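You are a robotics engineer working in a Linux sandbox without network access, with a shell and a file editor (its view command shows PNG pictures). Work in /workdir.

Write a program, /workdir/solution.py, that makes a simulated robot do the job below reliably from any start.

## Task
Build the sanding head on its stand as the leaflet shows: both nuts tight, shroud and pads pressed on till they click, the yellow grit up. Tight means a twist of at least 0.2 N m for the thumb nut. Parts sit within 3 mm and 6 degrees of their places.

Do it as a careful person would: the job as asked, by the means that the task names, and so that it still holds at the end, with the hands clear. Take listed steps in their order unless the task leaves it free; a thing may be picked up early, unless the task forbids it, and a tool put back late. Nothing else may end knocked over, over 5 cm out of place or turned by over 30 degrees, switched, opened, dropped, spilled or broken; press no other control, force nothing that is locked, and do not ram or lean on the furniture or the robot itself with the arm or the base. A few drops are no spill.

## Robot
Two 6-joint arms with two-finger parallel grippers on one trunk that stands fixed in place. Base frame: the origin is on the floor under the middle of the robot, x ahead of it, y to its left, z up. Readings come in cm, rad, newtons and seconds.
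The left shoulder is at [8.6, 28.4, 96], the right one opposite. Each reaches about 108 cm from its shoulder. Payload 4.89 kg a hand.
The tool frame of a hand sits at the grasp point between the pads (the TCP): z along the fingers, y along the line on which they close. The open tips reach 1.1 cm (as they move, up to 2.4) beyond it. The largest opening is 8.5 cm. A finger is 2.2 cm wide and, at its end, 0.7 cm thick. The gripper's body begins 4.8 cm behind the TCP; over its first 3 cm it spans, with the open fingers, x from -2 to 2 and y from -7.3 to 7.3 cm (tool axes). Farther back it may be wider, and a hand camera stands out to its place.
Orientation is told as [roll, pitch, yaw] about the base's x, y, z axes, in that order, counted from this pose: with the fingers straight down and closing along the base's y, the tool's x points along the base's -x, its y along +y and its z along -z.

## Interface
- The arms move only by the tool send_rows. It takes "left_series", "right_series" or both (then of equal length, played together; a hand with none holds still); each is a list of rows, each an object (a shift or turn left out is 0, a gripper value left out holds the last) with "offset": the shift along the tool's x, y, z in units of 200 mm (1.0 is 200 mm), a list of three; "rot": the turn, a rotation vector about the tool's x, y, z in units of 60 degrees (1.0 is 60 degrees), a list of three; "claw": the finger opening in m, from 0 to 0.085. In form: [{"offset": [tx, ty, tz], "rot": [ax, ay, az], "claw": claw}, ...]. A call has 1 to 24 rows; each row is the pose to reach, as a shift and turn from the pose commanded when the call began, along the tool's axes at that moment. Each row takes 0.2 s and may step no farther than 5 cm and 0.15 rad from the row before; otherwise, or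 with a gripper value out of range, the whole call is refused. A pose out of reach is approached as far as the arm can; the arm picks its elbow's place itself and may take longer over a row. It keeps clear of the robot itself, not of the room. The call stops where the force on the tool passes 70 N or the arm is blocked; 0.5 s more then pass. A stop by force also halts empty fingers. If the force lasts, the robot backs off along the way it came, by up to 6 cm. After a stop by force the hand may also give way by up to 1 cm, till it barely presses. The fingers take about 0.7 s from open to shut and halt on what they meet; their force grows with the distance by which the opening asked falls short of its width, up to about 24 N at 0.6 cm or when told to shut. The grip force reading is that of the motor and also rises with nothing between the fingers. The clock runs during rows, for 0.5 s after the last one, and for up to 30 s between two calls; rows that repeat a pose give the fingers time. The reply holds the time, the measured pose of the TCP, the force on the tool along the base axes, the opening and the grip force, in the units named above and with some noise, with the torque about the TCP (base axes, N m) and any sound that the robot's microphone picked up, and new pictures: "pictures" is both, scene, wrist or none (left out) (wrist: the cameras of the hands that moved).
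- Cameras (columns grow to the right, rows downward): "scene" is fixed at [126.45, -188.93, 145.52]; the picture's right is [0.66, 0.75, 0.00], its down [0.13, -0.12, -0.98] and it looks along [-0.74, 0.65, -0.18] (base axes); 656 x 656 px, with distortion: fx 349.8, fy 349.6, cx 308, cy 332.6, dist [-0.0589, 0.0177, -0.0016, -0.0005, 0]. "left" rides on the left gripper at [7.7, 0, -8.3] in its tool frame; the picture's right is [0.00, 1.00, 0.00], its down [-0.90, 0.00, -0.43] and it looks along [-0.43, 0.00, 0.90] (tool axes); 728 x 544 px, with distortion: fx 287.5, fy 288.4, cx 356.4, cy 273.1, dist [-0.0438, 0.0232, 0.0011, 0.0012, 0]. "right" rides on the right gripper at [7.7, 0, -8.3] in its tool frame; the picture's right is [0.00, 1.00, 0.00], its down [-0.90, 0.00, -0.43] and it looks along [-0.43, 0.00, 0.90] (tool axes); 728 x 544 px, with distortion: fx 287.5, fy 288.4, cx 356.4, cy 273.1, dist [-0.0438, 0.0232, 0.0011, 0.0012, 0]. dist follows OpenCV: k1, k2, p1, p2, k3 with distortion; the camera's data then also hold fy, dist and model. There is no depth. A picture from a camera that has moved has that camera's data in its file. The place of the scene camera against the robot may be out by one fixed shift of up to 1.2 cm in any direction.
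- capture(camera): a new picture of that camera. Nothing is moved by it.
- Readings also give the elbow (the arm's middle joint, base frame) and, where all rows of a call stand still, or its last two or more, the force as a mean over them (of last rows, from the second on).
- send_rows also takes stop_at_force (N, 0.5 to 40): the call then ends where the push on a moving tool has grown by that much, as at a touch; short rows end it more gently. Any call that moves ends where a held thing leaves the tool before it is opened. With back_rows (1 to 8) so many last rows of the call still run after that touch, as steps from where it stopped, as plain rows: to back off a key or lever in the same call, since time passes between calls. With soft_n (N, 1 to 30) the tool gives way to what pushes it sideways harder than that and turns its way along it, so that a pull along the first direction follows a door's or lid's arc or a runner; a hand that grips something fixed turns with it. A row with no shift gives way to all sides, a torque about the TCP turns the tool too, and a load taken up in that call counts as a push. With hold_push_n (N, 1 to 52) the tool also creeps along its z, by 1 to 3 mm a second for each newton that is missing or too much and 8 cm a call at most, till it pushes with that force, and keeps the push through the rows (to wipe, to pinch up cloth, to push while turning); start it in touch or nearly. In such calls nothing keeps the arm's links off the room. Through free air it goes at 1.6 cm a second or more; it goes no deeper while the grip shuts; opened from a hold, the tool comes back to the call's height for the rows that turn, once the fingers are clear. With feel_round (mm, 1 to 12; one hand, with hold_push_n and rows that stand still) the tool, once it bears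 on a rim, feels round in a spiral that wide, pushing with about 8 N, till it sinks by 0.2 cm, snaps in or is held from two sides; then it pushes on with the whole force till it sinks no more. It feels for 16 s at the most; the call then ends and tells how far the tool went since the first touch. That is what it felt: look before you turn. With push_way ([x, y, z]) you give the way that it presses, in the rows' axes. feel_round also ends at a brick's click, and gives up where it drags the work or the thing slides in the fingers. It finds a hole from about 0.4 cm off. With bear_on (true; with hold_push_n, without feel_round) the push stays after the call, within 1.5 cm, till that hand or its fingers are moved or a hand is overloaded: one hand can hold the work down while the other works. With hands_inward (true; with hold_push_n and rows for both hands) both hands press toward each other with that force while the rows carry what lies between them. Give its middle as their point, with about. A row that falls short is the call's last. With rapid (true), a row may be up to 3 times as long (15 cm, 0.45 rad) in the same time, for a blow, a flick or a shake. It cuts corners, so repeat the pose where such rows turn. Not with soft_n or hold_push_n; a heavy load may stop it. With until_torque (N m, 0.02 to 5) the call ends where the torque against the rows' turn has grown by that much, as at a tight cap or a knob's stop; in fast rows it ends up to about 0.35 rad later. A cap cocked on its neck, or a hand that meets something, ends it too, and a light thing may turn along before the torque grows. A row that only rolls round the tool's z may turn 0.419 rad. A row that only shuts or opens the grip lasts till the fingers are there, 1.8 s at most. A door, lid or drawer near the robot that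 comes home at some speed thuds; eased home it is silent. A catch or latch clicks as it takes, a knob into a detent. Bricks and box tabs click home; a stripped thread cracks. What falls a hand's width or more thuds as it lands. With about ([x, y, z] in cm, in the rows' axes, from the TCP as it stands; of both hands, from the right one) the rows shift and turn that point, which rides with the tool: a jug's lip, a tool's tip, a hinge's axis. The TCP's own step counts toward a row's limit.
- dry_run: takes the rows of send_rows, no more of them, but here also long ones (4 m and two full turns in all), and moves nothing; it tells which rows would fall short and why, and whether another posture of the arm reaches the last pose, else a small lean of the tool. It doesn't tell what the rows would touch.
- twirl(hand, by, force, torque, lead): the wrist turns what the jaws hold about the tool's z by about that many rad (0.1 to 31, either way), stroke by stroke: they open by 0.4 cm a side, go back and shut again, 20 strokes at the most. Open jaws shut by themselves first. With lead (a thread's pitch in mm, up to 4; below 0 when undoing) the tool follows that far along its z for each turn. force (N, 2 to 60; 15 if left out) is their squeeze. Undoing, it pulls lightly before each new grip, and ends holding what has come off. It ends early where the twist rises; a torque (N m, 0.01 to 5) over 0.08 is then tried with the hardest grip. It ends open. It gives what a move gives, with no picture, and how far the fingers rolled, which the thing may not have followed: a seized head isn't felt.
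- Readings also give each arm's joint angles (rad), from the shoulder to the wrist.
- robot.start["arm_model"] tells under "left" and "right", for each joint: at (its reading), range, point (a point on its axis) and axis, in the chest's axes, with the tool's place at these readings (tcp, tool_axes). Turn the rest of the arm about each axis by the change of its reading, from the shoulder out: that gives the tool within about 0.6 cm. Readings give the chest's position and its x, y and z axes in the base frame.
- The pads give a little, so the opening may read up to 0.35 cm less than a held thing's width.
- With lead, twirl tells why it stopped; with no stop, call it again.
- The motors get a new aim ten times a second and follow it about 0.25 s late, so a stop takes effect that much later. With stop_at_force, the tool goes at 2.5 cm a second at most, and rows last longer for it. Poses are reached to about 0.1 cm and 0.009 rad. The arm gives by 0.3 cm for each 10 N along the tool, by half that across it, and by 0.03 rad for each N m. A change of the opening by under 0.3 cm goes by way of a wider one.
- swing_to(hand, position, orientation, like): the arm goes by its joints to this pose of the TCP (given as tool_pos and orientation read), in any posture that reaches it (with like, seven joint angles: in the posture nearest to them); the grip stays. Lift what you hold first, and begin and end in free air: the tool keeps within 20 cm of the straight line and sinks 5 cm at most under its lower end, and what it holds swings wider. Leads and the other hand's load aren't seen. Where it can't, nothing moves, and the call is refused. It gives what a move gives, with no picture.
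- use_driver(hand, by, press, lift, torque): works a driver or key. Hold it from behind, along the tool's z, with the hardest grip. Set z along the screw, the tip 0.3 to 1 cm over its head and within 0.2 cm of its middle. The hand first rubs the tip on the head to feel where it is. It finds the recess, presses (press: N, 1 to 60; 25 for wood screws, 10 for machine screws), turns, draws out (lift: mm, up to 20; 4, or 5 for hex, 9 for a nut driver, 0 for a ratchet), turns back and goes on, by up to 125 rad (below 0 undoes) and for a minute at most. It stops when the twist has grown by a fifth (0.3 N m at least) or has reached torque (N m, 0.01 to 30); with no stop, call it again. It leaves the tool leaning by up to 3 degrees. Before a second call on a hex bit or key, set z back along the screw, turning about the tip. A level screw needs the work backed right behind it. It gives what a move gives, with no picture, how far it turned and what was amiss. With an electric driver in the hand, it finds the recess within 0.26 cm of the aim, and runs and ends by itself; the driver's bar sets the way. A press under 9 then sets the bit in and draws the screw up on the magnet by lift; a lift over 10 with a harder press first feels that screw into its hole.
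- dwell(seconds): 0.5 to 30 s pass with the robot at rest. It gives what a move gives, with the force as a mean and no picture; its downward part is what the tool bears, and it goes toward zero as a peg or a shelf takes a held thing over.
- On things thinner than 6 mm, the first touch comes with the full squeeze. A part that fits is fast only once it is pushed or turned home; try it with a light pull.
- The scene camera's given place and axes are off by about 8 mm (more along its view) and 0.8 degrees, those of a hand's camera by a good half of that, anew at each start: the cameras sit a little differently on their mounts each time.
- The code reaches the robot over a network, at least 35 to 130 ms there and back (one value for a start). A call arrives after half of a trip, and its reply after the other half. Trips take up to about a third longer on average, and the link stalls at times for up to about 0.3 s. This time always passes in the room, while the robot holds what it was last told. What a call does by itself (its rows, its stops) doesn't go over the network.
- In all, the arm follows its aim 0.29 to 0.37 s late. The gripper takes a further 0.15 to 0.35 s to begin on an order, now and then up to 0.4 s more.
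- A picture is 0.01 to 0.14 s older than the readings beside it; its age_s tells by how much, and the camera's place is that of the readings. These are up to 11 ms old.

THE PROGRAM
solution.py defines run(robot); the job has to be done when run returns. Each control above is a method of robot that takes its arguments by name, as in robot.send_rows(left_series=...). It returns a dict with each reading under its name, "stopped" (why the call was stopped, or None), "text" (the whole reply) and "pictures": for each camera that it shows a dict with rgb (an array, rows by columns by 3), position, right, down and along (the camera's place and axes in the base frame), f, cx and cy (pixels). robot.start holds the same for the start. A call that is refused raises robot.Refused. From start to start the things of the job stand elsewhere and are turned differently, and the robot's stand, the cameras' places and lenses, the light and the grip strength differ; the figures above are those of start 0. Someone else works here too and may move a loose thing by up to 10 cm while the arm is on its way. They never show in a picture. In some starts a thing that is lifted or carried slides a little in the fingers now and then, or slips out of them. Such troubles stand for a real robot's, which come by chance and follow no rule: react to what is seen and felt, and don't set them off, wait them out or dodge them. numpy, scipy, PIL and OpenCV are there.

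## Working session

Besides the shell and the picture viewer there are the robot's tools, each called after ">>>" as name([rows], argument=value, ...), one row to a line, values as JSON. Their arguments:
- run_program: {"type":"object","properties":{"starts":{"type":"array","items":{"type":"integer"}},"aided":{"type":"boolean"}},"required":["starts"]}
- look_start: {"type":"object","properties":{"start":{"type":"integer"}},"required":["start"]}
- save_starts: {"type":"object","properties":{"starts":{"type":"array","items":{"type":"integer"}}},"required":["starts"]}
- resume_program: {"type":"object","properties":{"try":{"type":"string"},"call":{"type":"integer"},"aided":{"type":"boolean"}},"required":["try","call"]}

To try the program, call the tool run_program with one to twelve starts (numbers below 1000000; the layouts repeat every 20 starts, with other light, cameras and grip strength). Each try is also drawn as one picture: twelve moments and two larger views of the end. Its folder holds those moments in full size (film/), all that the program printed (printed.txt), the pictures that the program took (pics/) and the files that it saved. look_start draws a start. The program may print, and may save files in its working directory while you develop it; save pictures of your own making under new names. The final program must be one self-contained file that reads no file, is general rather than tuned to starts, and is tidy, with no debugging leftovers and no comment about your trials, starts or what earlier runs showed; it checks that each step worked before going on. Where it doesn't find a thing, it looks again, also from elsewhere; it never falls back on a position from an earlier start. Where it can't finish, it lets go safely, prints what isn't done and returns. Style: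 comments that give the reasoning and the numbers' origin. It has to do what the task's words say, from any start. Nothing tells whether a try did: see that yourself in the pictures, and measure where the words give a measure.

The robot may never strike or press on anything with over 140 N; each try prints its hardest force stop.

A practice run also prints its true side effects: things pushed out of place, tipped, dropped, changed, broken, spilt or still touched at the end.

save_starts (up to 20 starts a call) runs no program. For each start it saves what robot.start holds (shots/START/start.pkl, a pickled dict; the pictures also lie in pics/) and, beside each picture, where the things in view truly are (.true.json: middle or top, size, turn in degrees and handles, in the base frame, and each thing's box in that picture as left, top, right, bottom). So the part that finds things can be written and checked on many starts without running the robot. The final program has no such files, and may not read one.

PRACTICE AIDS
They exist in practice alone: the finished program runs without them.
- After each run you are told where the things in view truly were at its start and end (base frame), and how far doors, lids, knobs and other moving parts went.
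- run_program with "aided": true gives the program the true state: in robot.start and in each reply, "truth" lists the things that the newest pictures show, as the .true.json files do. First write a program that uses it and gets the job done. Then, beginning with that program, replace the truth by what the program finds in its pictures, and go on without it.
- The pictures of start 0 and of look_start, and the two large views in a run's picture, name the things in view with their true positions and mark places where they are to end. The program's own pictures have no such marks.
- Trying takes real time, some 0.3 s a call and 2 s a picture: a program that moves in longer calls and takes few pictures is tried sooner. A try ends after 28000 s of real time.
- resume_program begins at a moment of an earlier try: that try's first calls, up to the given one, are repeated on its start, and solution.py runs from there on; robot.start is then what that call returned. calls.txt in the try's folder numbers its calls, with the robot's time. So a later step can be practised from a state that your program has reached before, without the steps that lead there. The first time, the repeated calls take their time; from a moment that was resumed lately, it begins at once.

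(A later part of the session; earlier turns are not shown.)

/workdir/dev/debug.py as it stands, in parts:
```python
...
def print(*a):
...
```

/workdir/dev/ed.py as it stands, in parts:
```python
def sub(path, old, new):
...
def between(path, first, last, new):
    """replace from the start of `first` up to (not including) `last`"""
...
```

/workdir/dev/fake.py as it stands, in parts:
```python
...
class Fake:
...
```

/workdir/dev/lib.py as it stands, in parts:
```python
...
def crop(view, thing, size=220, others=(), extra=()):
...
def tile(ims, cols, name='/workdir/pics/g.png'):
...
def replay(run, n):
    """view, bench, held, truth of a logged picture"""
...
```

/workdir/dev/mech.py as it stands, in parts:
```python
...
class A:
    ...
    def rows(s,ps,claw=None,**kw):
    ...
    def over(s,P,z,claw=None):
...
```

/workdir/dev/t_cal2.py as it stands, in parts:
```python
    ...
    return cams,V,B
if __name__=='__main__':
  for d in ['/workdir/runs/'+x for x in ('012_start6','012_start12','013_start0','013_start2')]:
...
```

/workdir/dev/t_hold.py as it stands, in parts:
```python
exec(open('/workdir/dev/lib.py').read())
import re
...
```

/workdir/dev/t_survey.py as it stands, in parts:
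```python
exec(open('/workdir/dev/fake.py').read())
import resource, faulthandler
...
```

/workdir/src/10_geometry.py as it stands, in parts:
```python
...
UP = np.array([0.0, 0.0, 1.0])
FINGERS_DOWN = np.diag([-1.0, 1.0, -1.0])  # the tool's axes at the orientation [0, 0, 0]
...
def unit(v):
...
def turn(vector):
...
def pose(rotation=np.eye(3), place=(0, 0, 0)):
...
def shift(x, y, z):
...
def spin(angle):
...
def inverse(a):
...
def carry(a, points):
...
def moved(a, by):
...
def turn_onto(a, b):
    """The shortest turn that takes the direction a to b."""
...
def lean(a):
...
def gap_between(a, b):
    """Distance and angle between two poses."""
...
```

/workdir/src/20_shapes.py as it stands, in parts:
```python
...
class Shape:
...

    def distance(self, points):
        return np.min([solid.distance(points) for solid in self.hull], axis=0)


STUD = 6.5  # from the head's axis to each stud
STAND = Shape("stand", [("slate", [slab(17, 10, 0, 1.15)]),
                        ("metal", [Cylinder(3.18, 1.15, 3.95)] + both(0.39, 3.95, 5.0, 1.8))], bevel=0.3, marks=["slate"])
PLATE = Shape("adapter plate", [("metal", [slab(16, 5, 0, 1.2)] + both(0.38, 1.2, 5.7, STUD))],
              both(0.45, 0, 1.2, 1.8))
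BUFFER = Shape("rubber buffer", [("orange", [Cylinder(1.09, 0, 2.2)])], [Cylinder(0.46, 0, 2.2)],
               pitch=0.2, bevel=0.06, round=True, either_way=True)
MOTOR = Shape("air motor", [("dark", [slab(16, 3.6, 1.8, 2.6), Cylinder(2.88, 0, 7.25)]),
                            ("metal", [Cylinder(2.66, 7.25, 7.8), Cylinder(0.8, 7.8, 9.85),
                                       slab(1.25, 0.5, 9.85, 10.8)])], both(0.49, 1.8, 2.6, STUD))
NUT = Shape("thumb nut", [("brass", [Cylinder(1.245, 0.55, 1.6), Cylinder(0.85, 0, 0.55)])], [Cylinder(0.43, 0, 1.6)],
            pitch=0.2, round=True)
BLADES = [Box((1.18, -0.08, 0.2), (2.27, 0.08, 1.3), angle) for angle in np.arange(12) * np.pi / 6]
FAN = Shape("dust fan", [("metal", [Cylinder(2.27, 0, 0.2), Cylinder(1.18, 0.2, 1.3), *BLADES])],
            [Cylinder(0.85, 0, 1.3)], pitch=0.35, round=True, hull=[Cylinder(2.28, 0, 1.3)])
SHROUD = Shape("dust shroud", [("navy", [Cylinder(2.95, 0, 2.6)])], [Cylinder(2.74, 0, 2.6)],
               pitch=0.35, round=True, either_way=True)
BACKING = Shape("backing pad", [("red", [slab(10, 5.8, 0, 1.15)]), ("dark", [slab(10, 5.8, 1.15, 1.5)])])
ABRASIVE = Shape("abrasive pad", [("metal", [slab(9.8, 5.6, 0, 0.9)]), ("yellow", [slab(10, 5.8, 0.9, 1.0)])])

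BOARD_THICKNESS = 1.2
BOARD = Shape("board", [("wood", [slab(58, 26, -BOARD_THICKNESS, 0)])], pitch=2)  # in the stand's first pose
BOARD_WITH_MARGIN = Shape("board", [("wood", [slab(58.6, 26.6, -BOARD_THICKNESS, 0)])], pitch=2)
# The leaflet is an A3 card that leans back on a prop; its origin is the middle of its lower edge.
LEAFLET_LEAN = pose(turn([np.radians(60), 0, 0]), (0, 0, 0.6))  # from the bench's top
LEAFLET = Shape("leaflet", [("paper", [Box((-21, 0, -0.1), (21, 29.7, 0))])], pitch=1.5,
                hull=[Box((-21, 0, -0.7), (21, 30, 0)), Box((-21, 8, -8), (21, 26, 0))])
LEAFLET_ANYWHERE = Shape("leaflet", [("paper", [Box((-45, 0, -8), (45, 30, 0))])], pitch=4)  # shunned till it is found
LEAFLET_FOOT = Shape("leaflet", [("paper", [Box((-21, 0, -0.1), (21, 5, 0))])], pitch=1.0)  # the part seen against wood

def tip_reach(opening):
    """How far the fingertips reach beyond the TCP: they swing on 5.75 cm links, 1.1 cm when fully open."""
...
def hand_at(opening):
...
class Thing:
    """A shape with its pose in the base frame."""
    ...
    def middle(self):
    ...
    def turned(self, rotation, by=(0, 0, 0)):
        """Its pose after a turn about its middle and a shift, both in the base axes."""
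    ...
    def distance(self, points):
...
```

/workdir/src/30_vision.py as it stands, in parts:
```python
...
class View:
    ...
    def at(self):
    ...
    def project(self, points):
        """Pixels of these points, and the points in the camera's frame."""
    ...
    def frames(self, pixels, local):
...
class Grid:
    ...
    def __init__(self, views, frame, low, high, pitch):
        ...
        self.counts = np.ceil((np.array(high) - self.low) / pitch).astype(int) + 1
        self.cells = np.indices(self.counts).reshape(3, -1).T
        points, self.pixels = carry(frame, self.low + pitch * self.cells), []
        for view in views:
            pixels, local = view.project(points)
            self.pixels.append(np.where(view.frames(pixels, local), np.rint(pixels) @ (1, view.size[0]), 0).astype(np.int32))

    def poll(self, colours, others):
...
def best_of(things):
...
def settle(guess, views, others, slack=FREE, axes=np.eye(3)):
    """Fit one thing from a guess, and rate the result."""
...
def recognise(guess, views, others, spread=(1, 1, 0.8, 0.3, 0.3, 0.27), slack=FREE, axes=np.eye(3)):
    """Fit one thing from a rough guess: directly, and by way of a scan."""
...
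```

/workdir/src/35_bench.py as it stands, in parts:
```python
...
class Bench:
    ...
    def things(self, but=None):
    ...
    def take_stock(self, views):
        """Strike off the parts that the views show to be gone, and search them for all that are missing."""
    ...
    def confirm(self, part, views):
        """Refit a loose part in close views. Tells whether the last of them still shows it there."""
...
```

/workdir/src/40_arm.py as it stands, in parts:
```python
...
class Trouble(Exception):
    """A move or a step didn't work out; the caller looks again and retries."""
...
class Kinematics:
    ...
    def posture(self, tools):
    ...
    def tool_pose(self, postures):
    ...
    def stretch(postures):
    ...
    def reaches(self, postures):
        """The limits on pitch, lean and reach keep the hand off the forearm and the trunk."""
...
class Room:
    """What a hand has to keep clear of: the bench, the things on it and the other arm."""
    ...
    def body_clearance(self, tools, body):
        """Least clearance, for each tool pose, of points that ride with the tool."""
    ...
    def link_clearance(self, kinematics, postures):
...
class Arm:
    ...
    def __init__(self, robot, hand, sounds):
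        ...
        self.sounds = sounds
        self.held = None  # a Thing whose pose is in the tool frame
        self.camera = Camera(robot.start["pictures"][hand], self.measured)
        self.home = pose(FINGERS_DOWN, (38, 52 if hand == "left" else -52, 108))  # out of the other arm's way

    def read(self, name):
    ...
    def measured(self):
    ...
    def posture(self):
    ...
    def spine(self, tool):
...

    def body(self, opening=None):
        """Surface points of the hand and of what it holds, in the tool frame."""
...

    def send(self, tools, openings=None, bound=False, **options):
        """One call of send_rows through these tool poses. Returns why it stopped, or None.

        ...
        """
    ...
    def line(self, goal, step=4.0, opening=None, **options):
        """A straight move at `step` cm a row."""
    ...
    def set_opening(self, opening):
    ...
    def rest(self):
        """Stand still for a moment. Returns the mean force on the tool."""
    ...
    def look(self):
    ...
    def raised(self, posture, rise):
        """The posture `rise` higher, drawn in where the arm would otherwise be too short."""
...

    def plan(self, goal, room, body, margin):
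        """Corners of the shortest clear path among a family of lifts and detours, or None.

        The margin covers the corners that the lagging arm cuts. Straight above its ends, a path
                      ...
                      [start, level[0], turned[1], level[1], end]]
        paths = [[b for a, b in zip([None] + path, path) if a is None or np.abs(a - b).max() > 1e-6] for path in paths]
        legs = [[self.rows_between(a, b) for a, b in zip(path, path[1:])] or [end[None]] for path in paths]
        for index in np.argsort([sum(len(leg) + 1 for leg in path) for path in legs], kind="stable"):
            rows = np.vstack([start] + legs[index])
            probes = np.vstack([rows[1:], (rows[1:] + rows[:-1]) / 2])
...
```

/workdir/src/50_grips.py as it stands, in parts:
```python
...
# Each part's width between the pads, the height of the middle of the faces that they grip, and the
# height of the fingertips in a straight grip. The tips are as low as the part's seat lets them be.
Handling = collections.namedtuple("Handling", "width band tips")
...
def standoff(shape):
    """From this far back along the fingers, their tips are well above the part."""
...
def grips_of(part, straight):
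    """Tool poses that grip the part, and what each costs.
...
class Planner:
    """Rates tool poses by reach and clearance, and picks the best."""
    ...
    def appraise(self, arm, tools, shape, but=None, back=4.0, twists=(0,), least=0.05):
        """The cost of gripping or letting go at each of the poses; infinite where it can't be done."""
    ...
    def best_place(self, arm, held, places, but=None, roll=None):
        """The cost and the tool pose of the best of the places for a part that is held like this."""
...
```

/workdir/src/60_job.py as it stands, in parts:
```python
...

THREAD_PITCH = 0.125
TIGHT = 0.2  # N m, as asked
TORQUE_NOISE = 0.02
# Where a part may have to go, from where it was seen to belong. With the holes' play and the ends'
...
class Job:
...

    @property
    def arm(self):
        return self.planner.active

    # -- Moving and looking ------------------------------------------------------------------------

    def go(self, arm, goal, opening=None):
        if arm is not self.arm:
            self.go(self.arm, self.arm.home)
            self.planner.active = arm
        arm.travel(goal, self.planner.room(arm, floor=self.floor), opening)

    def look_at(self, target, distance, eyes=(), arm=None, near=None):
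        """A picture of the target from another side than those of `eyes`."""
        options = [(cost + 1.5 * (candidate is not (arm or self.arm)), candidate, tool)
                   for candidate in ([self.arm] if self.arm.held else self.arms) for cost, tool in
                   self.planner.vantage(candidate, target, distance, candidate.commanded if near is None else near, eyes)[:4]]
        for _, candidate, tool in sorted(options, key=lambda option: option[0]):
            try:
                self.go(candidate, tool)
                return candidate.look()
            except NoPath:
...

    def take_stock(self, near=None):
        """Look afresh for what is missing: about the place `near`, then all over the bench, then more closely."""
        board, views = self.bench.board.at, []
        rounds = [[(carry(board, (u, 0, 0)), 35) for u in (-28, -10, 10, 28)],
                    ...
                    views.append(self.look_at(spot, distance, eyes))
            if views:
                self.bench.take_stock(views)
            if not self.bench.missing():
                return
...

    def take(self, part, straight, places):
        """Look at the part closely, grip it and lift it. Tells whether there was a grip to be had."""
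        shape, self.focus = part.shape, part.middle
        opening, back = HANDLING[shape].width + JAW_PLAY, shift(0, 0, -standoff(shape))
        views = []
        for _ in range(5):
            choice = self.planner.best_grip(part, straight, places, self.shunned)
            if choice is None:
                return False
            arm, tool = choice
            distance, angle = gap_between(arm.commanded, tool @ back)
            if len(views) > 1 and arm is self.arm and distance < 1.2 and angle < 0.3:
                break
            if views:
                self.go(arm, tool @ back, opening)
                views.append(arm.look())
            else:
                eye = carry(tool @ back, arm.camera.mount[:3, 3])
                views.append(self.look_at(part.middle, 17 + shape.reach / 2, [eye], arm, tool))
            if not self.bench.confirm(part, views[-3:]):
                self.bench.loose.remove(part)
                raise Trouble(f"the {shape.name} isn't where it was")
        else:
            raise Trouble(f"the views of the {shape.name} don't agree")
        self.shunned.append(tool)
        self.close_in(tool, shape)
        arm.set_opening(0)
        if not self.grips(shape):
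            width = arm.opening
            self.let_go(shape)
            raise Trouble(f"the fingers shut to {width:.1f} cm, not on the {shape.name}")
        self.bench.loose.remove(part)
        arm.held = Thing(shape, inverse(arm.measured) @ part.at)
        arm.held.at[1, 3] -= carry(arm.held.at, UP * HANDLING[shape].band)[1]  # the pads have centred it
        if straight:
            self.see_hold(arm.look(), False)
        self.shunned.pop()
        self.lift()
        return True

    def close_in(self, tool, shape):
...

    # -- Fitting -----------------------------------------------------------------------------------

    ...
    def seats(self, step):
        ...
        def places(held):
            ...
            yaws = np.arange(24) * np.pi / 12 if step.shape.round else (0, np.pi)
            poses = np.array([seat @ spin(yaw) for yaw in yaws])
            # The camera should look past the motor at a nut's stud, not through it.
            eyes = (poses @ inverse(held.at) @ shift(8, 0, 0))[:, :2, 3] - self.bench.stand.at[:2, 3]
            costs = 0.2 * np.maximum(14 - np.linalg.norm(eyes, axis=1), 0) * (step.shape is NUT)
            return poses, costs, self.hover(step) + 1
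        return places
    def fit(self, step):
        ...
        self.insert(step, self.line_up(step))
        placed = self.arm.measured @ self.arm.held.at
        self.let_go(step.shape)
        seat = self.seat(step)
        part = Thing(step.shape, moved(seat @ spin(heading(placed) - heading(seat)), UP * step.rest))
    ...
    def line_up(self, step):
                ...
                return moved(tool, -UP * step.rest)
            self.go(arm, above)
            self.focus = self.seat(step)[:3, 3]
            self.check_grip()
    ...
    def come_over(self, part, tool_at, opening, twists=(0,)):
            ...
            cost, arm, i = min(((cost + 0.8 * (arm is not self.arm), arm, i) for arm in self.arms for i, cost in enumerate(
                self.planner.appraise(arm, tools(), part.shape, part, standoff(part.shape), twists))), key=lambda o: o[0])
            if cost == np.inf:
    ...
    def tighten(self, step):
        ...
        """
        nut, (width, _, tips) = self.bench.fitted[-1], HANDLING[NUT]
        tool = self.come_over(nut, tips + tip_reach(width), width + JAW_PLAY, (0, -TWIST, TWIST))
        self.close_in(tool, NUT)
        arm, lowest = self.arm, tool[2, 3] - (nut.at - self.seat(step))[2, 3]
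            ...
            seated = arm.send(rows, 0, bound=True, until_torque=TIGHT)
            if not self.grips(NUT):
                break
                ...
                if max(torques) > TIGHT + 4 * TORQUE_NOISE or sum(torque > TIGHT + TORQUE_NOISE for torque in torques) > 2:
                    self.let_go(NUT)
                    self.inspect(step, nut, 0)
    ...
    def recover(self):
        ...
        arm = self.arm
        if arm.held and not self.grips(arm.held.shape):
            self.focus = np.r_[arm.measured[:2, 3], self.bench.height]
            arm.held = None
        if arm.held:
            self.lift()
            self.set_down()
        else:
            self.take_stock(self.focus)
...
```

View /workdir/pics/g.png

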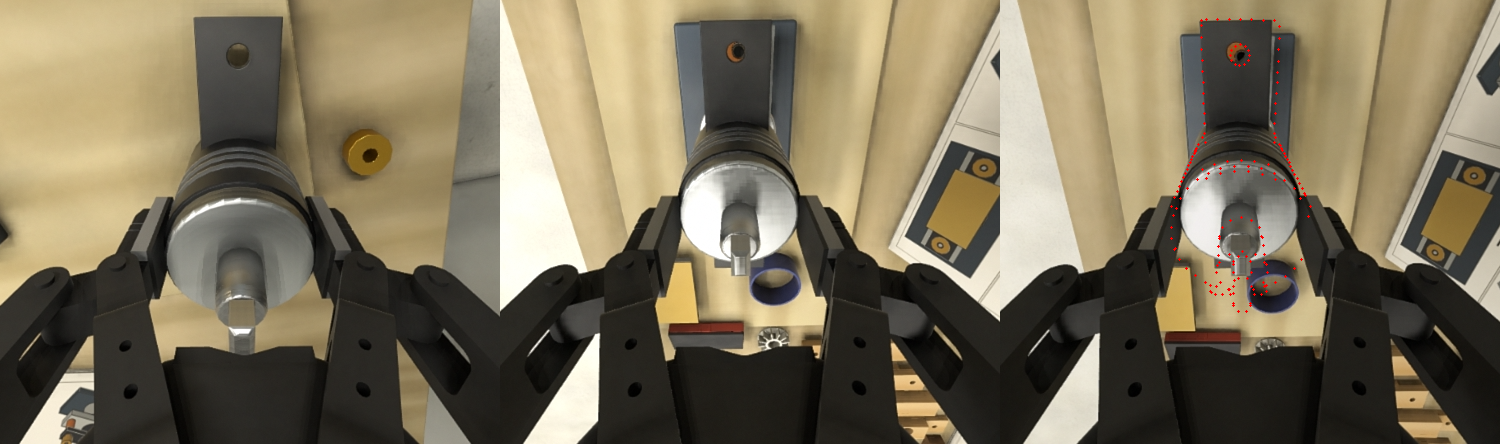

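```bash
cd /workdir; cat > dev/t_why.py <<'EOF'
exec(open('/workdir/dev/fake.py').read())
def job_at(run, n=None):
    n = n or len(glob.glob(f'/workdir/runs/{run}/v*.pkl'))
    v, B, h, tr = replay(run, n); job = Job(Fake(int(run.split('start')[1]) % 20)); job.bench = B; job.planner = Planner(B, job.arms)
    for a in job.arms: a.commanded = a.home
    return job, tr
def why(job, part, straight, places):
    P = job.planner; tools, c = grips_of(part, straight)
    print(' ', part.shape.name, carry(inverse(job.bench.board.at), part.middle), 'axis', part.at[:3, 2], 'straight' if straight else 'pitched', len(tools))
    for arm in job.arms if len(tools) else ():
        st = [shift(0, 0, -w) for w in (0, standoff(part.shape))]
        reach = arm.kinematics.reaches(arm.kinematics.posture(tools[:, None] @ st)).all(1)
        costs = P.appraise(arm, tools, part.shape, part, standoff(part.shape)); ok = np.flatnonzero(costs < np.inf)
        pl = [P.best_place(arm, Thing(part.shape, inverse(tools[i]) @ part.at), places, part)[0] for i in ok[:60]]
        print('    ', arm.hand, 'reach', reach.sum(), 'clear', len(ok), 'placeable', np.isfinite(pl).sum(), 'leans', sorted(set(np.round(np.degrees(np.arccos(-tools[ok, 2, 2]))).astype(int)))[:12])
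if __name__ == '__main__':
  for run, sh in (('015_start3', BUFFER), ('015_start9', BUFFER), ('015_start10', MOTOR), ('015_start4', NUT), ('015_start1', BACKING), ('014_start2', BACKING)):
    N = len(glob.glob(f'/workdir/runs/{run}/v*.pkl'))
    for n in range(N, 0, -1):
        job, tr = job_at(run, n); ps = [p for p in job.bench.loose if p.shape is sh]
        if ps: break
    print(run, n, [(t['centre'], t['tilt']) for t in tr if t['name'] == sh.name], ps[0].middle)
    why(job, ps[0], True, job.seats(STEPS[len(job.bench.fitted)])); why(job, ps[0], False, job.planner.rests(ps[0]))
EOF
python3 dev/t_why.py
```

```text
015_start3 28 [([48.7, 4.8, 75.0], 90), ([77.9, -2.8, 81.5], 0)] [48.681  4.811 75.049]
  rubber buffer [-19.478 -15.155  -0.171] axis [0.634 0.773 0.001] straight 0
  rubber buffer [-19.478 -15.155  -0.171] axis [0.634 0.773 0.001] pitched 204
     left reach 204 clear 22 placeable 0 leans [np.int64(0), np.int64(10), np.int64(15), np.int64(20), np.int64(30)]
     right reach 171 clear 21 placeable 0 leans [np.int64(0), np.int64(10), np.int64(15), np.int64(20), np.int64(30)]
015_start9 28 [([96.2, -0.8, 75.0], 90), ([77.9, -2.7, 81.5], 0)] [96.322 -0.996 75.618]
  rubber buffer [18.301 14.384  0.372] axis [0.57  0.333 0.751] straight 48
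     left reach 0 clear 0 placeable 0 leans []
     right reach 0 clear 0 placeable 0 leans []
  rubber buffer [18.301 14.384  0.372] axis [0.57  0.333 0.751] pitched 204
     left reach 24 clear 0 placeable 0 leans []
     right reach 57 clear 0 placeable 0 leans []
015_start10 36 [([34.1, 35.9, 76.9], 90)] [34.036 35.918 76.877]
  air motor [-36.834  -3.485   1.672] axis [-0.529  0.848  0.032] straight 0
  air motor [-36.834  -3.485   1.672] axis [-0.529  0.848  0.032] pitched 144
     left reach 66 clear 34 placeable 0 leans [np.int64(7), np.int64(14), np.int64(23), np.int64(33), np.int64(42)]
     right reach 96 clear 34 placeable 0 leans [np.int64(8), np.int64(14), np.int64(23), np.int64(33), np.int64(42)]
015_start4 55 [([61.6, 6.5, 84.2], 0), ([59.3, -6.8, 76.0], 180)] [59.363 -6.732 76.022]
  thumb nut [  1.282 -10.857   0.801] axis [-0.  0. -1.] straight 0
  thumb nut [  1.282 -10.857   0.801] axis [-0.  0. -1.] pitched 858
     left reach 768 clear 20 placeable 0 leans [np.int64(0)]
     right reach 768 clear 19 placeable 0 leans [np.int64(0)]
015_start1 76 [([84.1, -9.2, 75.9], 0)] [84.191 -9.249 75.836]
  backing pad [20.503  0.121  0.651] axis [0.008 0.002 1.   ] straight 4
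     left reach 0 clear 0 placeable 0 leans []
     right reach 4 clear 4 placeable 4 leans [np.int64(0)]
  backing pad [20.503  0.121  0.651] axis [0.008 0.002 1.   ] pitched 72
     left reach 36 clear 0 placeable 0 leans []
     right reach 54 clear 2 placeable 2 leans [np.int64(0)]
014_start2 85 [([75.1, 1.7, 75.9], 0)] [75.076  1.656 75.905]
  backing pad [ 1.368 11.346  0.749] axis [-0.  0.  1.] straight 4
     left reach 4 clear 4 placeable 4 leans [np.int64(0)]
     right reach 4 clear 4 placeable 4 leans [np.int64(0)]
  backing pad [ 1.368 11.346  0.749] axis [-0.  0.  1.] pitched 72
     left reach 48 clear 6 placeable 6 leans [np.int64(0), np.int64(10)]
     right reach 66 clear 6 placeable 6 leans [np.int64(0), np.int64(10)]
```

```bash
cd /workdir; cat > /tmp/a.py <<'EOF'
exec(open('/workdir/dev/lib.py').read())
ims=[]
N=len(glob.glob('/workdir/runs/015_start9/v*.pkl')); print(N)
v,B,h,tr=replay('015_start9',28); p=[p for p in B.loose if p.shape is BUFFER][0]; print(p.middle,p.at[:3,2], p.quality)
V=[]
for n in range(N-5,N+1):
    v,_,h,tr=replay('015_start9',n); V.append(v); print(n, np.linalg.norm(v.at[:3,3]-p.middle), [(t['centre'],t['tilt'],t['yaw'],t['size']) for t in tr if t['name']=='rubber buffer'][:1])
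    ims.append(crop(v,p,240))
tile(ims,6)
B.loose.remove(p); B.take_stock(V[-3:]); 
for q in B.loose:
    if q.shape is BUFFER: print(q.middle,q.at[:3,2],q.quality)
EOF
python3 /tmp/a.py
```

```text
49
[96.322 -0.996 75.618] [0.57  0.333 0.751] 1.0
44 24.381501818815302 [([96.2, -0.8, 75.0], 90, -45.0, [2.2, 2.1, 2.2])]
45 24.52920145531811 [([96.2, -0.8, 75.0], 90, -45.0, [2.2, 2.1, 2.2])]
46 24.471078008669963 [([96.2, -0.8, 75.0], 90, -45.0, [2.2, 2.1, 2.2])]
47 24.600175298654015 [([96.2, -0.8, 75.0], 90, -45.0, [2.2, 2.1, 2.2])]
48 24.619555222772494 [([96.2, -0.8, 75.0], 90, -45.0, [2.2, 2.1, 2.2])]
49 24.610024049675047 [([96.2, -0.8, 75.0], 90, -45.0, [2.2, 2.1, 2.2])]
[96.365 -0.791 75.161] [0.688 0.714 0.132] 0.6427924344798257
[77.93  -2.729 81.482] [ 0.01  -0.001  1.   ] 0.5723556893789639
```

View /workdir/pics/g.png

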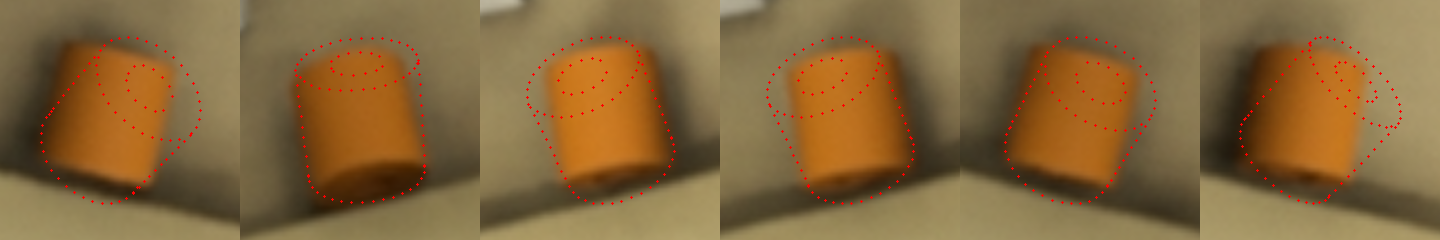

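```bash
cd /workdir; cp -r src dev/src_015; cat > src/50_grips.py <<'EOF'


# ----------------------------------------------------------------------------------------------
# Choosing a hand, a grip and a place
# ----------------------------------------------------------------------------------------------

Grip = collections.namedtuple("Grip", "tool width cost")


def grip_frame(part):
    """The part's pose; a round part's is turned about its axis so that y is level."""
    axis = part.at[:3, 2]
    if not part.shape.round:
        return part.at
    way = np.arctan2(axis[1], axis[0]) * (np.hypot(*axis[:2]) > 0.15)
    return pose(turn_onto(UP, axis) @ turn(UP * way), part.at[:3, 3])


def grip_headings(shape):
    return np.arange(24) * np.pi / 12 if shape.round or shape is MOTOR else (0, np.pi)


def straight_grips(part):
    """The grips with the fingers along the part's axis, in which it can be fitted."""
    width, tips = HANDLING[part.shape].width, HANDLING[part.shape].tips
    # With the motor's ears across the pads, the camera looks down through one of their holes.
    return [Grip(grip_frame(part) @ spin(yaw) @ pose(FINGERS_DOWN, UP * (tips + rise + tip_reach(width))), width,
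                 2 * rise + 0.5 * abs(np.sin(yaw)) * (part.shape is MOTOR))
            for yaw in grip_headings(part.shape) for rise in (0, 0.2) if lean(part.at) < np.pi / 3]


def pinches(part):
    """The lines on which the pads can close on the part: a frame with y along each, the width there, and a cost."""
    width, thickness, band = HANDLING[part.shape][:3]
    frame = grip_frame(part)
    for x, yaw in itertools.product((0,) if part.shape.round or part.shape is MOTOR else (0, 3, -3),
                                    grip_headings(part.shape)):
        yield frame @ shift(x, 0, band) @ spin(yaw), width, 0.2 * abs(x)
    if part.shape is not MOTOR:  # through its thickness, near the rim
        for way, side in itertools.product(np.arange(4) * np.pi / 2, (1, -1)):
            yield (frame @ spin(way) @ pose(turn([side * np.pi / 2, 0, 0]), (max(width / 2 - 1.2, 0), 0, thickness / 2)),
                   thickness, 0.6)


def any_grips(part, room):
    """Grips from all sides, to right a part or to fetch it. The fingers go as deep as the room lets them."""
    rises = np.arange(0, 1.9, 0.15)[:, None]
    for frame, width, cost in pinches(part):
        slope = abs(frame[2, 1])
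        if slope > 0.6:  # pads on such a slope push the part away as they close
            continue
        corners = np.array([(x, side * (opening / 2 + y), tip_reach(opening)) for x in (1.1, 0, -1.1) for y in (0, 0.7)
                            for side in (1, -1) for opening in (width, width + JAW_PLAY)])
        for pitch in np.radians(np.arange(0, 360, 10)):
            tool = frame @ pose(turn([0, pitch, 0]) @ FINGERS_DOWN) @ shift(0, 0, 1.1 - tip_reach(width))
            if tool[2, 2] < -0.45:
                steps = rises * unit(tool[2, :3] * (1, 0, 1))  # upward in the pads' plane
                # The pads, 2.2 cm wide, have to cover the line still.
                fit = ((room.distance(carry(tool, corners + steps[:, None])).min(1) > 0.15)
                       & (np.abs(steps[:, 0]) < 0.95) & (steps[:, 2] > -0.95))
                if fit.any():
                    grip = tool @ shift(*steps[fit.argmax()])
                    outcome = releases(Held(part.shape, inverse(grip) @ part.at, width))[0][0]
                    yield Grip(grip, width, cost + 2 * slope + 0.6 * rises[fit.argmax(), 0] + outcome)


# How a hand may lean when it sets a part down: pitched about the line between the pads, or rolled.
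RELEASE_TURNS = np.array([turn(np.radians(way)) @ FINGERS_DOWN for way in
                          [(0, pitch, 0) for pitch in range(-70, 71, 10)] + [(roll, 0, 0) for roll in (-45, -25, 25, 45)]])


def releases(held):
    """Ways to let go of the part over a level surface, the best first: a cost, the hand's turn and its height.

    Best is to stand it upright, or leaning so little that it falls upright. A hand can turn it by
    little more than 90 degrees, so one that is upside down may have to lie on its side first.
    """
    upward = RELEASE_TURNS[:, 2]
    part = -(carry(held.at, held.shape.skin) @ upward.T).min(0)
    heights = np.maximum(part, 0.15 - (hand_at(held.width).skin @ upward.T).min(0))
    cosines = np.clip(upward @ held.at[:3, 2], -1, 1)
    leans = np.arccos(np.abs(cosines) if held.shape.either_way else cosines)
    costs = np.select([leans < HANDLING[held.shape].topple, np.abs(leans - np.pi / 2) < 0.12], [2.5 * leans, 5], 8 + leans / 2)
    costs += 1.5 * (heights - part)  # where the hand meets the surface first, the part falls the rest
    return [(costs[i], RELEASE_TURNS[i], heights[i]) for i in np.argsort(costs)]


class Planner:
    """Rates tool poses by reach and clearance, and picks the best."""

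    def __init__(self, bench, arms):
        self.bench, self.arms = bench, arms
        self.active = arms[0]  # the arm at work; it goes home before the other one begins

    def room(self, arm, but=None, floor=0.0):
        """What the arm has to keep clear of; `floor` raises the bench, for loose parts that may have been moved."""
        other, = (other for other in self.arms if other is not arm)
        return Room(self.bench.height + floor, [Thing(BOARD_WITH_MARGIN, self.bench.board.at), *self.bench.things(but)],
                    other.spine(other.home if other is self.active else other.commanded))

    def appraise(self, arm, tools, width, but=None, back=4.0, twists=(0,), least=0.05):
        """The cost of gripping or letting go at each of the poses; infinite where it can't be done."""
        stations = [spin(twist) for twist in twists] + [shift(0, 0, -way) for way in (back / 3, 2 * back / 3, back)]
        postures = arm.kinematics.posture(tools[:, None] @ stations)
        costs = np.where(arm.kinematics.reaches(postures).all(1), 0.0, np.inf)
        costs += (np.arccos(np.clip(-tools[:, 2, 2], -1, 1)) + 0.06 * np.abs(postures[:, 0, 5]) ** 2
                  + 0.08 * np.maximum(arm.kinematics.stretch(postures[:, -1]) - arm.kinematics.stretch_limit + 8, 0))
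        room, opened = self.room(arm, but), hand_at(width + JAW_PLAY).skin
        body = np.vstack([opened, hand_at(width).skin[hand_at(width).skin[:, 2] > -2]])
        # The bench and the head are known to 0.1 cm, and the fingertips have to come that near. The
        # other things are known less well, and any room to spare is welcome.
        sure = [thing for thing in room.things if thing.shape is BOARD_WITH_MARGIN or thing in self.bench.head]
        close, loose = Room(self.bench.height, sure), Room(things=[thing for thing in room.things if thing not in sure])
        for i, station in enumerate(stations):
            live = np.flatnonzero(costs < np.inf)
            if len(live):
                near, spare = (space.body_clearance(tools[live] @ station, body) for space in (close, loose))
                clear = (near > least) & (spare > 0.3) & (room.link_clearance(arm.kinematics, postures[live, i]) > 0.5)
                if but and i < 2:
                    clear &= Room(things=[but]).body_clearance(tools[live] @ station, opened) > 0.1
                costs[live] += np.where(clear, np.maximum(1.5 - spare, 0) / len(stations) * 2, np.inf)
        return costs

    def best_place(self, arm, held, places, but=None, roll=None):
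        """The cost and the tool pose of the best of the places for a part that is held like this."""
        tools, costs, back = places(held)
        postures = arm.kinematics.posture(tools)
        costs = costs + 0.15 * np.abs(postures[:, 5] - (arm.posture[5] if roll is None else roll))
        costs[~arm.kinematics.reaches(postures) | (tools[:, 2, 2] > -0.3)] = np.inf
        # A part already in hand may sit a little deeper than planned; the stop by force takes care of that.
        least = -0.25 if held is arm.held else 0.05
        for batch in np.array_split(np.argsort(costs), 1 + len(costs) // 40):
            totals = costs[batch] + self.appraise(arm, tools[batch], held.width, but, back, least=least)
            if totals.min() < np.inf or costs[batch].max() == np.inf:
                break
        return totals.min(), tools[batch[totals.argmin()]]

    def best_grip(self, part, straight, places, shunned=()):
        """The arm and the grip with which to take the part to one of the places, or None."""
        grips = straight_grips(part) if straight else list(any_grips(part, self.room(self.active, part)))
        options = []
        for arm, width in itertools.product(self.arms, {grip.width for grip in grips}):
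            group = [grip for grip in grips if grip.width == width]
            costs = self.appraise(arm, np.array([grip.tool for grip in group]), width, part, standoff(part.shape))
            for cost, grip in zip(costs, group):
                if cost < np.inf:
                    cost += sum(1.5 * max(1 - np.arccos(min(abs(grip.tool[:3, 1] @ failed[:3, 1]), 1)), 0)
                                for failed in shunned if gap_between(failed, grip.tool)[0] < 3)
                    cost += 0.15 * gap_between(arm.commanded, grip.tool)[1] if arm is self.active else 0.8
                    options.append((cost + grip.cost, arm, grip))
        best, least = None, np.inf
        for rank, (cost, arm, grip) in enumerate(sorted(options, key=lambda option: option[0])[:80]):
            if cost >= least or best and rank > 24:
                break
            held = Held(part.shape, inverse(grip.tool) @ part.at, grip.width)
            cost += self.best_place(arm, held, places, part, arm.kinematics.posture(grip.tool)[5])[0]
            if cost < least:
                best, least = (arm, grip), cost
        return best

    def rests(self, part):
        """Free places on the board for the part. Like all places, they are a function of how it is held.

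        That gives the tool poses, their costs, and how far the hand has to be able to draw back.
        """
        grid = np.array([(u, v, 0) for u in range(-25, 26, 2) for v in range(-9, 10, 2)])
        spots = carry(self.bench.board.at, grid)
        others = Room(things=self.bench.things(but=part))
        free = np.minimum(others.distance(spots + UP, 14), min(part.shape.reach, 6) + 6) - 0.04 * np.hypot(*spots[:, :2].T)
        chosen = []
        for i in np.argsort(-free):
            if len(chosen) < 4 and all(np.linalg.norm(grid[i] - grid[j]) > 7 for j in chosen):
                chosen.append(i)

        def places(held):
            tools, costs = [], []
            for (cost, leaning, height), yaw, i in itertools.product(releases(held)[:6], np.arange(12) * np.pi / 6, chosen):
                rotation = turn(UP * yaw) @ leaning
                tools.append(pose(rotation, spots[i] - rotation @ held.middle * (1, 1, 0) + UP * height))
                costs.append(cost + 0.3 * (free[chosen[0]] - free[i]))
            clear = others.body_clearance(np.array(tools), carry(held.at, held.shape.skin[::5])) > 1.2
            return np.array(tools), np.where(clear, costs, np.inf), 4.0
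        return places

    def vantage(self, arm, target, distance, near, eyes):
EOF
sed -n '/"""Clear tool poses from which the arm/,$p' dev/src_015/50_grips.py >> src/50_grips.py
cat > /tmp/e.py <<'EOF'
exec(open('/workdir/dev/ed.py').read())
sub(S, '''    def distance(self, points):
        return self.shape.distance(carry(inverse(self.at), points))
''', '''    def distance(self, points):
        return self.shape.distance(carry(inverse(self.at), points))


class Held(Thing):
    """A part with its pose in the tool frame, and its width between the pads."""

    def __init__(self, shape, at, width):
        super().__init__(shape, at)
        self.width = width


# Each part's width between the pads, the thickness of its body, the height of the middle of the
# faces that the pads grip, and that of the fingertips in a straight grip: as low as the part's seat
# lets them be. Let go at a lean under `topple`, it falls upright; that is short of the lean at
# which its centre of mass passes over the edge of its foot.
Handling = collections.namedtuple("Handling", "width thickness band tips topple")
HANDLING = {PLATE: Handling(5.0, 1.2, 0.6, 0.25, 1.15), BUFFER: Handling(2.2, 2.2, 1.1, 0.6, 0.45),
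            MOTOR: Handling(5.8, 7.8, 5.3, 4.6, 0.3), NUT: Handling(2.55, 1.6, 1.05, 0.55, 0.45),
            FAN: Handling(4.5, 1.3, 0.65, 0.2, 1.25), SHROUD: Handling(5.95, 2.6, 1.3, 0.7, 0.8),
            BACKING: Handling(5.8, 1.5, 0.75, 0.25, 1.25), ABRASIVE: Handling(5.8, 1.0, 0.5, 0.2, 1.3)}
JAW_PLAY = 1.5  # the jaws open this much wider than the part


def standoff(shape):
    """From this far back along the fingers, their tips are well above the part."""
    return max(4.5, shape.height - HANDLING[shape].tips + 1.5)


def slide_room(shape):
    """How far the part can slide down in a straight grip before it is out of it."""
    return HANDLING[shape].thickness - HANDLING[shape].tips
''')
EOF
python3 /tmp/e.py; grep -n "TWIST\|self.bench.board\|BOARD\b" src/*.py | cut -c1-140
```

```text
src/20_shapes.py:155:BOARD = Shape("board", [("wood", [slab(58, 26, -BOARD_THICKNESS, 0)])], pitch=2)  # in the stand's first pose
src/35_bench.py:29:        self.stand, self.board = stand, Thing(BOARD, stand.at)
src/50_grips.py:98:        return Room(self.bench.height + floor, [Thing(BOARD_WITH_MARGIN, self.bench.board.at), *self.bench.things(but)],
src/50_grips.py:167:        spots = carry(self.bench.board.at, grid)
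src/60_job.py:117:        self.bench.board.at, self.bench.height = stand.at, stand.at[2, 3] - BOARD_THICKNESS
src/60_job.py:124:        board, views = self.bench.board.at, []
src/60_job.py:417:        tool = self.come_over(nut, tips + tip_reach(width), width + JAW_PLAY, (0, -TWIST, TWIST))
src/60_job.py:420:        advance, torques = THREAD_PITCH * TWIST / np.pi, []
src/60_job.py:423:            back = [tool @ spin(turned) for turned in np.linspace(angle, -TWIST, 6)]
src/60_job.py:426:            rows = [start @ shift(0, 0, advance * part) @ spin(2 * TWIST * part) for part in np.linspace(0, 1, 9)]
```

```bash
cd /workdir; cat > /tmp/e.py <<'EOF'
exec(open('/workdir/dev/ed.py').read())
# --- arm
sub(A, '''        self.held = None  # a Thing whose pose is in the tool frame
''', '''        self.held = None
''')
between(A, '    def body(self, opening=None):', '    def send(self', '''    @property
    def load(self):
        """What the hand holds, in the base frame."""
        return Thing(self.held.shape, self.measured @ self.held.at)

    def grips(self, width):
        """The pads give by up to 0.35 cm."""
        return -0.45 < self.opening - width < 0.3

    def body(self, opening=None):
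        """Surface points of the hand and of what it holds, in the tool frame.

        A part that can slide down by more than a path's margin also counts as having done so.
        """
        points = [hand_at(self.opening if opening is None else opening).skin]
        if self.held:
            slides = {0, max(slide_room(self.held.shape) - 1.3, 0)}
            points += [carry(self.held.at, self.held.shape.skin) + (0, 0, slide) for slide in slides]
        return np.vstack(points)

''')
sub(A, '''        paths = [[b for a, b in zip([None]''', '''            for part, low in itertools.product((0.8, 0.65, 0.5, 0.35), (2, 5)) if self.held else ():
                beside = start + part * (end - start)
                corners = [self.raised(beside, height - beside[2]) for height in (start[2] + low, over[2] - 3)]
                paths.append([start, self.raised(start, low), *corners, self.raised(end, rise - 3), end])
        paths = [[b for a, b in zip([None]''')
sub(A, '''        for index in np.argsort([sum(len(leg) + 1 for leg in path) for path in legs], kind="stable"):
''', '''        for index in np.argsort([self.effort(path) for path in legs], kind="stable"):
''')
sub(A, '''    def plan(self, goal, room, body, margin):
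        """Corners of the shortest clear path among a family of lifts and detours, or None.
''', '''    def effort(self, legs):
        """A path's length in rows. A load is best carried low, where it can't fall far, so its height counts too."""
        places = self.kinematics.tool_pose(np.vstack([self.posture, *legs]))[:, :3, 3]
        heights = (places[1:, 2] + places[:-1, 2]) / 2 - places[:, 2].min()
        return len(places) + len(legs) + 0.1 * bool(self.held) * heights @ np.hypot(*np.diff(places[:, :2], axis=0).T)

    def plan(self, goal, room, body, margin):
        """The legs of the best clear path among a family of lifts and detours, or None.
''')
# --- grid memory
sub(V, '''        self.cells = np.indices(self.counts).reshape(3, -1).T
        points, self.pixels = carry(frame, self.low + pitch * self.cells), []
        for view in views:
            pixels, local = view.project(points)
            self.pixels.append(np.where(view.frames(pixels, local), np.rint(pixels) @ (1, view.size[0]), 0).astype(np.int32))
''', '''        self.cells = np.indices(self.counts, np.int16).reshape(3, -1).T
        self.pixels = np.zeros((len(views), len(self.cells)), np.int32)
        for first in range(0, len(self.cells), 20000):  # in pieces, to spare memory
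            piece = slice(first, first + 20000)
            points = carry(frame, self.low + pitch * self.cells[piece])
            for view, row in zip(views, self.pixels):
                pixels, local = view.project(points)
                row[piece] = np.where(view.frames(pixels, local), np.rint(pixels) @ (1, view.size[0]), 0)
''')
# --- job
sub(J, '''THREAD_PITCH = 0.125
''', '''THREAD_PITCH = 0.125
TWIST = np.pi / 4  # how far the hand swings to either side when it turns a nut
''')
between(J, '    def take(self, part, straight, places):', '    # -- Fitting ---', '''    def take(self, part, straight, places):
        """Look at the part closely, grip it and lift it. Tells whether there was a grip to be had."""
        shape, self.focus = part.shape, part.middle
        views, back = [], shift(0, 0, -standoff(shape))
        for _ in range(6):
            choice = self.planner.best_grip(part, straight, places, self.shunned)
            if choice is None:
                return False
            arm, (tool, width, _) = choice
            distance, angle = gap_between(arm.commanded, tool @ back)
            if len(views) > 1 and arm is self.arm and distance < 1.2 and angle < 0.3:
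                break
            if views:
                self.go(arm, tool @ back, width + JAW_PLAY)
                if len(views) > 2:  # the part's pose is settled, and only the choice of grip has wavered
                    break
                views.append(arm.look())
            else:
                eye = carry(tool @ back, arm.camera.mount[:3, 3])
                views.append(self.look_at(part.middle, 17 + shape.reach / 2, [eye], arm, tool))
            if not self.bench.confirm(part, views):
                self.bench.loose.remove(part)
                raise Trouble(f"the {shape.name} isn't where it was")
        self.shunned.append(tool)
        self.close_in(tool, shape, width)
        arm.set_opening(0)
        if not arm.grips(width):
            opening = arm.opening
            self.let_go(shape, width)
            raise Trouble(f"the fingers shut to {opening:.1f} cm, not on the {shape.name}")
        self.bench.loose.remove(part)
        arm.held = Held(shape, inverse(arm.measured) @ part.at, width)
        arm.held.at[1, 3] -= (inverse(arm.measured) @ tool)[1, 3]  # the pads have centred it
        if straight:
            self.see_hold(arm.look(), False)
        self.lift()
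        self.shunned.pop()
        return True

    def close_in(self, tool, shape, width):
        """From the standoff, slide the open fingers over the part, in stages that let the arm's aim settle."""
        self.arm.line(tool @ shift(0, 0, -standoff(shape)), opening=width + JAW_PLAY)
        for back, pace in ((1.5, 0.5), (0.5, 0.3), (0, 0.2)):
            stopped = self.arm.line(tool @ shift(0, 0, -back), pace, stop_at_force=4)
            if stopped and gap_between(self.arm.measured, tool)[0] > 0.3:
                self.arm.line(tool @ shift(0, 0, -standoff(shape)), 1.0)
                raise Trouble(f"a finger met something by the {shape.name}")

    def check_grip(self):
        if not self.arm.grips(self.arm.held.width):
            raise Trouble(f"the {self.arm.held.shape.name} has slipped")

    def see_hold(self, view, carried):
        """Find how the part sits in the fingers.

        One picture tells its distance only by its size, and poorly. So its depth between the
        fingers is kept as it was gripped, unless the picture shows that it has slid.
        """
        held, axes = self.arm.held, view.tool[:3, :3]
        spinning = 0.27 if held.shape is FAN else 0.1 if held.shape is MOTOR else 0
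        guess = Thing(held.shape, view.tool @ held.at)
        fit = recognise(guess, [view], [], (0.4, 0.15, 0, 0, 0.05, spinning), (0.3, 0.1, 1e-3, 0.01, 0.02, 0.02), axes)
        if carried and (np.linalg.norm(fit.middle - guess.middle) > 0.1 or fit.quality < 0.8 * held.quality):
            slid = best_of(recognise(Thing(held.shape, moved(guess.at, axes[:, 2] * depth)), [view], [],
                                     (1, 0.15, 0.7, 0, 0.4, spinning), (0.5, 0.1, 0.5, 0.01, 0.2, 0.02), axes)
                           for depth in np.arange(0, slide_room(held.shape), 0.75))
            fit = slid if slid.quality > 0.95 * fit.quality else fit
        if fit.quality < max(0.2, 0.5 * held.quality * carried):
            raise Trouble(f"the {held.shape.name} can't be made out in the fingers")
        held.at, held.quality = inverse(view.tool) @ fit.at, fit.quality
        if tip_reach(held.width) - carry(held.at, UP * HANDLING[held.shape].thickness)[2] < 0.4 * slide_room(held.shape):
            raise Trouble(f"the {held.shape.name} has slid too far down in the fingers")

    def lift(self):
        """Draw the hand up, or back along its fingers, till what it holds is off whatever it sat on."""
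        arm, room = self.arm, self.planner.room(self.arm)
        steps, body = np.arange(1, 19) / 2, arm.body()
        paths = [np.array([moved(arm.commanded, way * step) for step in steps]) for way in (UP, -arm.commanded[:3, 2])]
        path = max(paths, key=lambda tools: np.minimum(room.body_clearance(tools, body), 0.3).sum())
        free = (room.body_clearance(path, carry(arm.held.at, arm.held.shape.skin)) > 1.2) & (steps >= 3)
        goal = arm.kinematics.tool_pose(arm.raised(arm.kinematics.posture(path[free.argmax() if free.any() else -1]), 0))
        stopped = arm.line(goal, 0.5, stop_at_force=14)  # well over the heaviest part's 5.3 N
        self.check_grip()
        if stopped:
            raise Trouble(f"the {arm.held.shape.name} is caught")

    def let_go(self, shape, width):
        self.arm.held = None
        self.arm.set_opening(width + JAW_PLAY)
        self.arm.line(self.arm.commanded @ shift(0, 0, -standoff(shape)), 1.5)

    def set_down(self, hanging=0.0):
        """Put the held part on a free place of the board, and look how it has come to rest.

        It may hang lower than is known, by `hanging`.
        """
        arm, held = self.arm, self.arm.held
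        cost, tool = self.planner.best_place(arm, held, self.planner.rests(arm.load))
        if cost == np.inf:
            raise Trouble(f"there is no room to set the {held.shape.name} down")
        self.go(arm, moved(tool, UP * (3 + hanging)))
        self.check_grip()
        for height, pace in ((0.8 + hanging, 0.4), (-1, 0.1)):
            if arm.line(moved(tool, UP * height), pace, stop_at_force=4):
                break
        part = Thing(held.shape, tool @ held.at)
        self.let_go(held.shape, held.width)
        self.focus = part.middle
        self.bench.loose.append(part)
        if abs(part.at[2, 2]) < 0.99 or not self.bench.confirm(part, [self.look_at(part.middle, 20)]):
            self.take_stock(self.focus, part)

    def stage(self, part):
        """Set the part down where it is better to get at, upright if that can be done."""
        if not self.take(part, False, self.planner.rests(part)):
            self.take_stock(part.middle, part)  # its pose may have been misread
            raise Trouble(f"no hand can get at the {part.shape.name}")
        self.set_down()

    def draw_near(self):
        """See to the parts that need a slanting hand, while the head isn't yet in the forearm's way."""
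        for part in list(self.bench.loose):
            tools = [grip.tool @ shift(0, 0, -standoff(part.shape)) for grip in straight_grips(part)]
            if part in self.bench.loose and not any(arm.kinematics.reaches(arm.kinematics.posture(tool))
                                                    for arm in self.arms for tool in tools):
                self.stage(part)

''')
sub(J, '''            poses = np.array([seat @ spin(yaw) for yaw in yaws])
''', '''            tools = np.array([seat @ spin(yaw) for yaw in yaws]) @ inverse(held.at)
''')
sub(J, '''            eyes = (poses @ inverse(held.at) @ shift(8, 0, 0))''', '''            eyes = (tools @ shift(8, 0, 0))''')
sub(J, '''            return poses, costs, self.hover(step) + 1''', '''            return tools, costs, self.hover(step) + 1''')
sub(J, '''        placed = self.arm.measured @ self.arm.held.at
        self.let_go(step.shape)
''', '''        placed = self.arm.load.at
        self.let_go(step.shape, self.arm.held.width)
''')
sub(J, '''            self.go(arm, above)
''', '''            # Till a picture has shown how the part hangs now, it is given room to have slid.
            self.go(arm, moved(above, UP * max(slide_room(step.shape) - 1.3, 0) * (looks == 0)))
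''')
sub(J, '''tools(), part.shape, part, standoff''', '''tools(), HANDLING[part.shape].width, part, standoff''')
sub(J, '''        nut, (width, _, tips) = self.bench.fitted[-1], HANDLING[NUT]
''', '''        nut, width, tips = self.bench.fitted[-1], HANDLING[NUT].width, HANDLING[NUT].tips
''')
sub(J, 'self.close_in(tool, NUT)', 'self.close_in(tool, NUT, width)')
sub(J, 'if not self.grips(NUT):', 'if not arm.grips(width):')
s=open('/workdir/'+J).read().replace('self.let_go(NUT)','self.let_go(NUT, width)'); open('/workdir/'+J,'w').write(s)
sub(J, '''    def take_stock(self, near=None):
        """Look afresh for what is missing: about the place `near`, then all over the bench, then more closely."""
''', '''    def take_stock(self, near=None, doubted=None):
        """Look afresh for what is missing: about the place `near`, then all over the bench, then more closely.

        The part `doubted` is searched for anew; till then the hands keep clear of where it was.
        """
''')
sub(J, '''            if views:
                self.bench.take_stock(views)
''', '''            if doubted in self.bench.loose:
                self.bench.loose.remove(doubted)
            if views:
                self.bench.take_stock(views)
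''')
sub(J, '''        if arm.held and not self.grips(arm.held.shape):
            self.focus = np.r_[arm.measured[:2, 3], self.bench.height]
            arm.held = None
        if arm.held:
            self.lift()
            self.set_down()
''', '''        if arm.held and arm.rest_opening() < 0.3:
            self.focus = np.r_[arm.measured[:2, 3], self.bench.height]
            arm.held = None
        if arm.held:
            # The fingers may have caught it again by a narrower place, such as the motor's spindle.
            arm.held.width = max(arm.held.width, arm.opening) if arm.grips(arm.held.width) else arm.opening + 0.15
            self.lift()
            self.set_down(standoff(arm.held.shape) - 1.5)
''')
EOF
python3 /tmp/e.py; sed -i 's/arm.rest_opening()/arm.opening/' src/60_job.py
cat > dev/t_why.py <<'EOF'
exec(open('/workdir/dev/fake.py').read())
def job_at(run, n=None):
    n = n or len(glob.glob(f'/workdir/runs/{run}/v*.pkl'))
    v, B, h, tr = replay(run, n); job = Job(Fake(int(run.split('start')[1]) % 20)); job.bench = B; job.planner = Planner(B, job.arms); job.floor = 2.5
    for a in job.arms: a.commanded = a.home
    return job, tr
def tell(job, part):
    t = time.time(); P = job.planner; r = P.best_grip(part, False, P.rests(part)); t = time.time() - t
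    if not r: return 'NONE %.1fs' % t, None
    arm, g = r; held = Held(part.shape, inverse(g.tool) @ part.at, g.width); c, tool = P.best_place(arm, held, P.rests(part), part)
    end = Thing(part.shape, tool @ held.at); drop = carry(end.at, part.shape.skin)[:, 2].min() - job.bench.board.at[2, 3]
    return '%s w %.1f lean %.0f -> %.0f, part %.0f -> %.0f drop %.1f cost %.1f %.1f %.1fs' % (arm.hand, g.width, 180 - np.degrees(lean(g.tool)), 180 - np.degrees(lean(tool)), np.degrees(lean(part.at)), np.degrees(lean(end.at)), drop, g.cost, c, t), end
if __name__ == '__main__':
  for run, sh in (('015_start3', BUFFER), ('015_start9', BUFFER), ('015_start10', MOTOR), ('015_start4', NUT), ('015_start14', MOTOR), ('015_start1', BACKING), ('014_start2', BACKING)):
    N = len(glob.glob(f'/workdir/runs/{run}/v*.pkl'))
    for n in range(N, 0, -1):
        job, tr = job_at(run, n); ps = [p for p in job.bench.loose if p.shape is sh]
        if ps: break
    p = ps[0]
    if run == '015_start9': p.at = pose(turn_onto(UP, [.707, .707, 0]), np.array([96.25, -.8, 75.09]) - 1.1 * np.array([.707, .707, 0]))
    if run == '015_start1': p.at = moved(p.at, [98.7 - p.middle[0], -13.4 - p.middle[1], -1.2])
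    if run == '014_start2': p.at = p.turned(turn(p.at[:3, 0] * np.pi))
    for k in range(3):
        s, end = tell(job, p); print(run, sh.name, s)
        if end is None or lean(end.at) < HANDLING[sh].topple or sh.either_way and lean(end.at) > 3: break
        p.at = moved(end.at, UP * (job.bench.board.at[2, 3] - carry(end.at, sh.skin)[:, 2].min()))
EOF
python3 dev/t_why.py
```

```text
015_start3 rubber buffer left w 2.2 lean 60 -> 10, part 90 -> 160 drop -0.0 cost 1.1 1.1 1.3s
015_start3 rubber buffer left w 2.2 lean 20 -> 0, part 160 -> 180 drop -0.0 cost 0.2 0.1 1.1s
015_start9 rubber buffer right w 2.2 lean 30 -> 40, part 90 -> 160 drop 0.0 cost 1.3 2.1 0.4s
015_start9 rubber buffer left w 2.2 lean 20 -> 0, part 160 -> 180 drop -0.0 cost 0.4 0.1 0.9s
015_start10 air motor left w 5.8 lean 35 -> 60, part 88 -> 0 drop -0.0 cost 0.8 1.1 0.6s
015_start4 thumb nut left w 2.5 lean 40 -> 50, part 180 -> 90 drop 0.5 cost 6.4 6.6 1.8s
015_start4 thumb nut left w 2.5 lean 60 -> 10, part 90 -> 20 drop -0.0 cost 1.1 1.1 1.5s
015_start14 air motor left w 5.8 lean 5 -> 20, part 109 -> 90 drop 0.0 cost 5.2 5.4 0.8s
015_start14 air motor left w 5.8 lean 50 -> 40, part 90 -> 0 drop 0.0 cost 0.0 0.9 1.2s
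015_start1 backing pad right w 5.8 lean 40 -> 40, part 0 -> 0 drop 0.0 cost 0.7 0.8 0.3s
014_start2 backing pad left w 5.8 lean 50 -> 60, part 180 -> 70 drop -0.0 cost 3.8 4.2 1.4s
```

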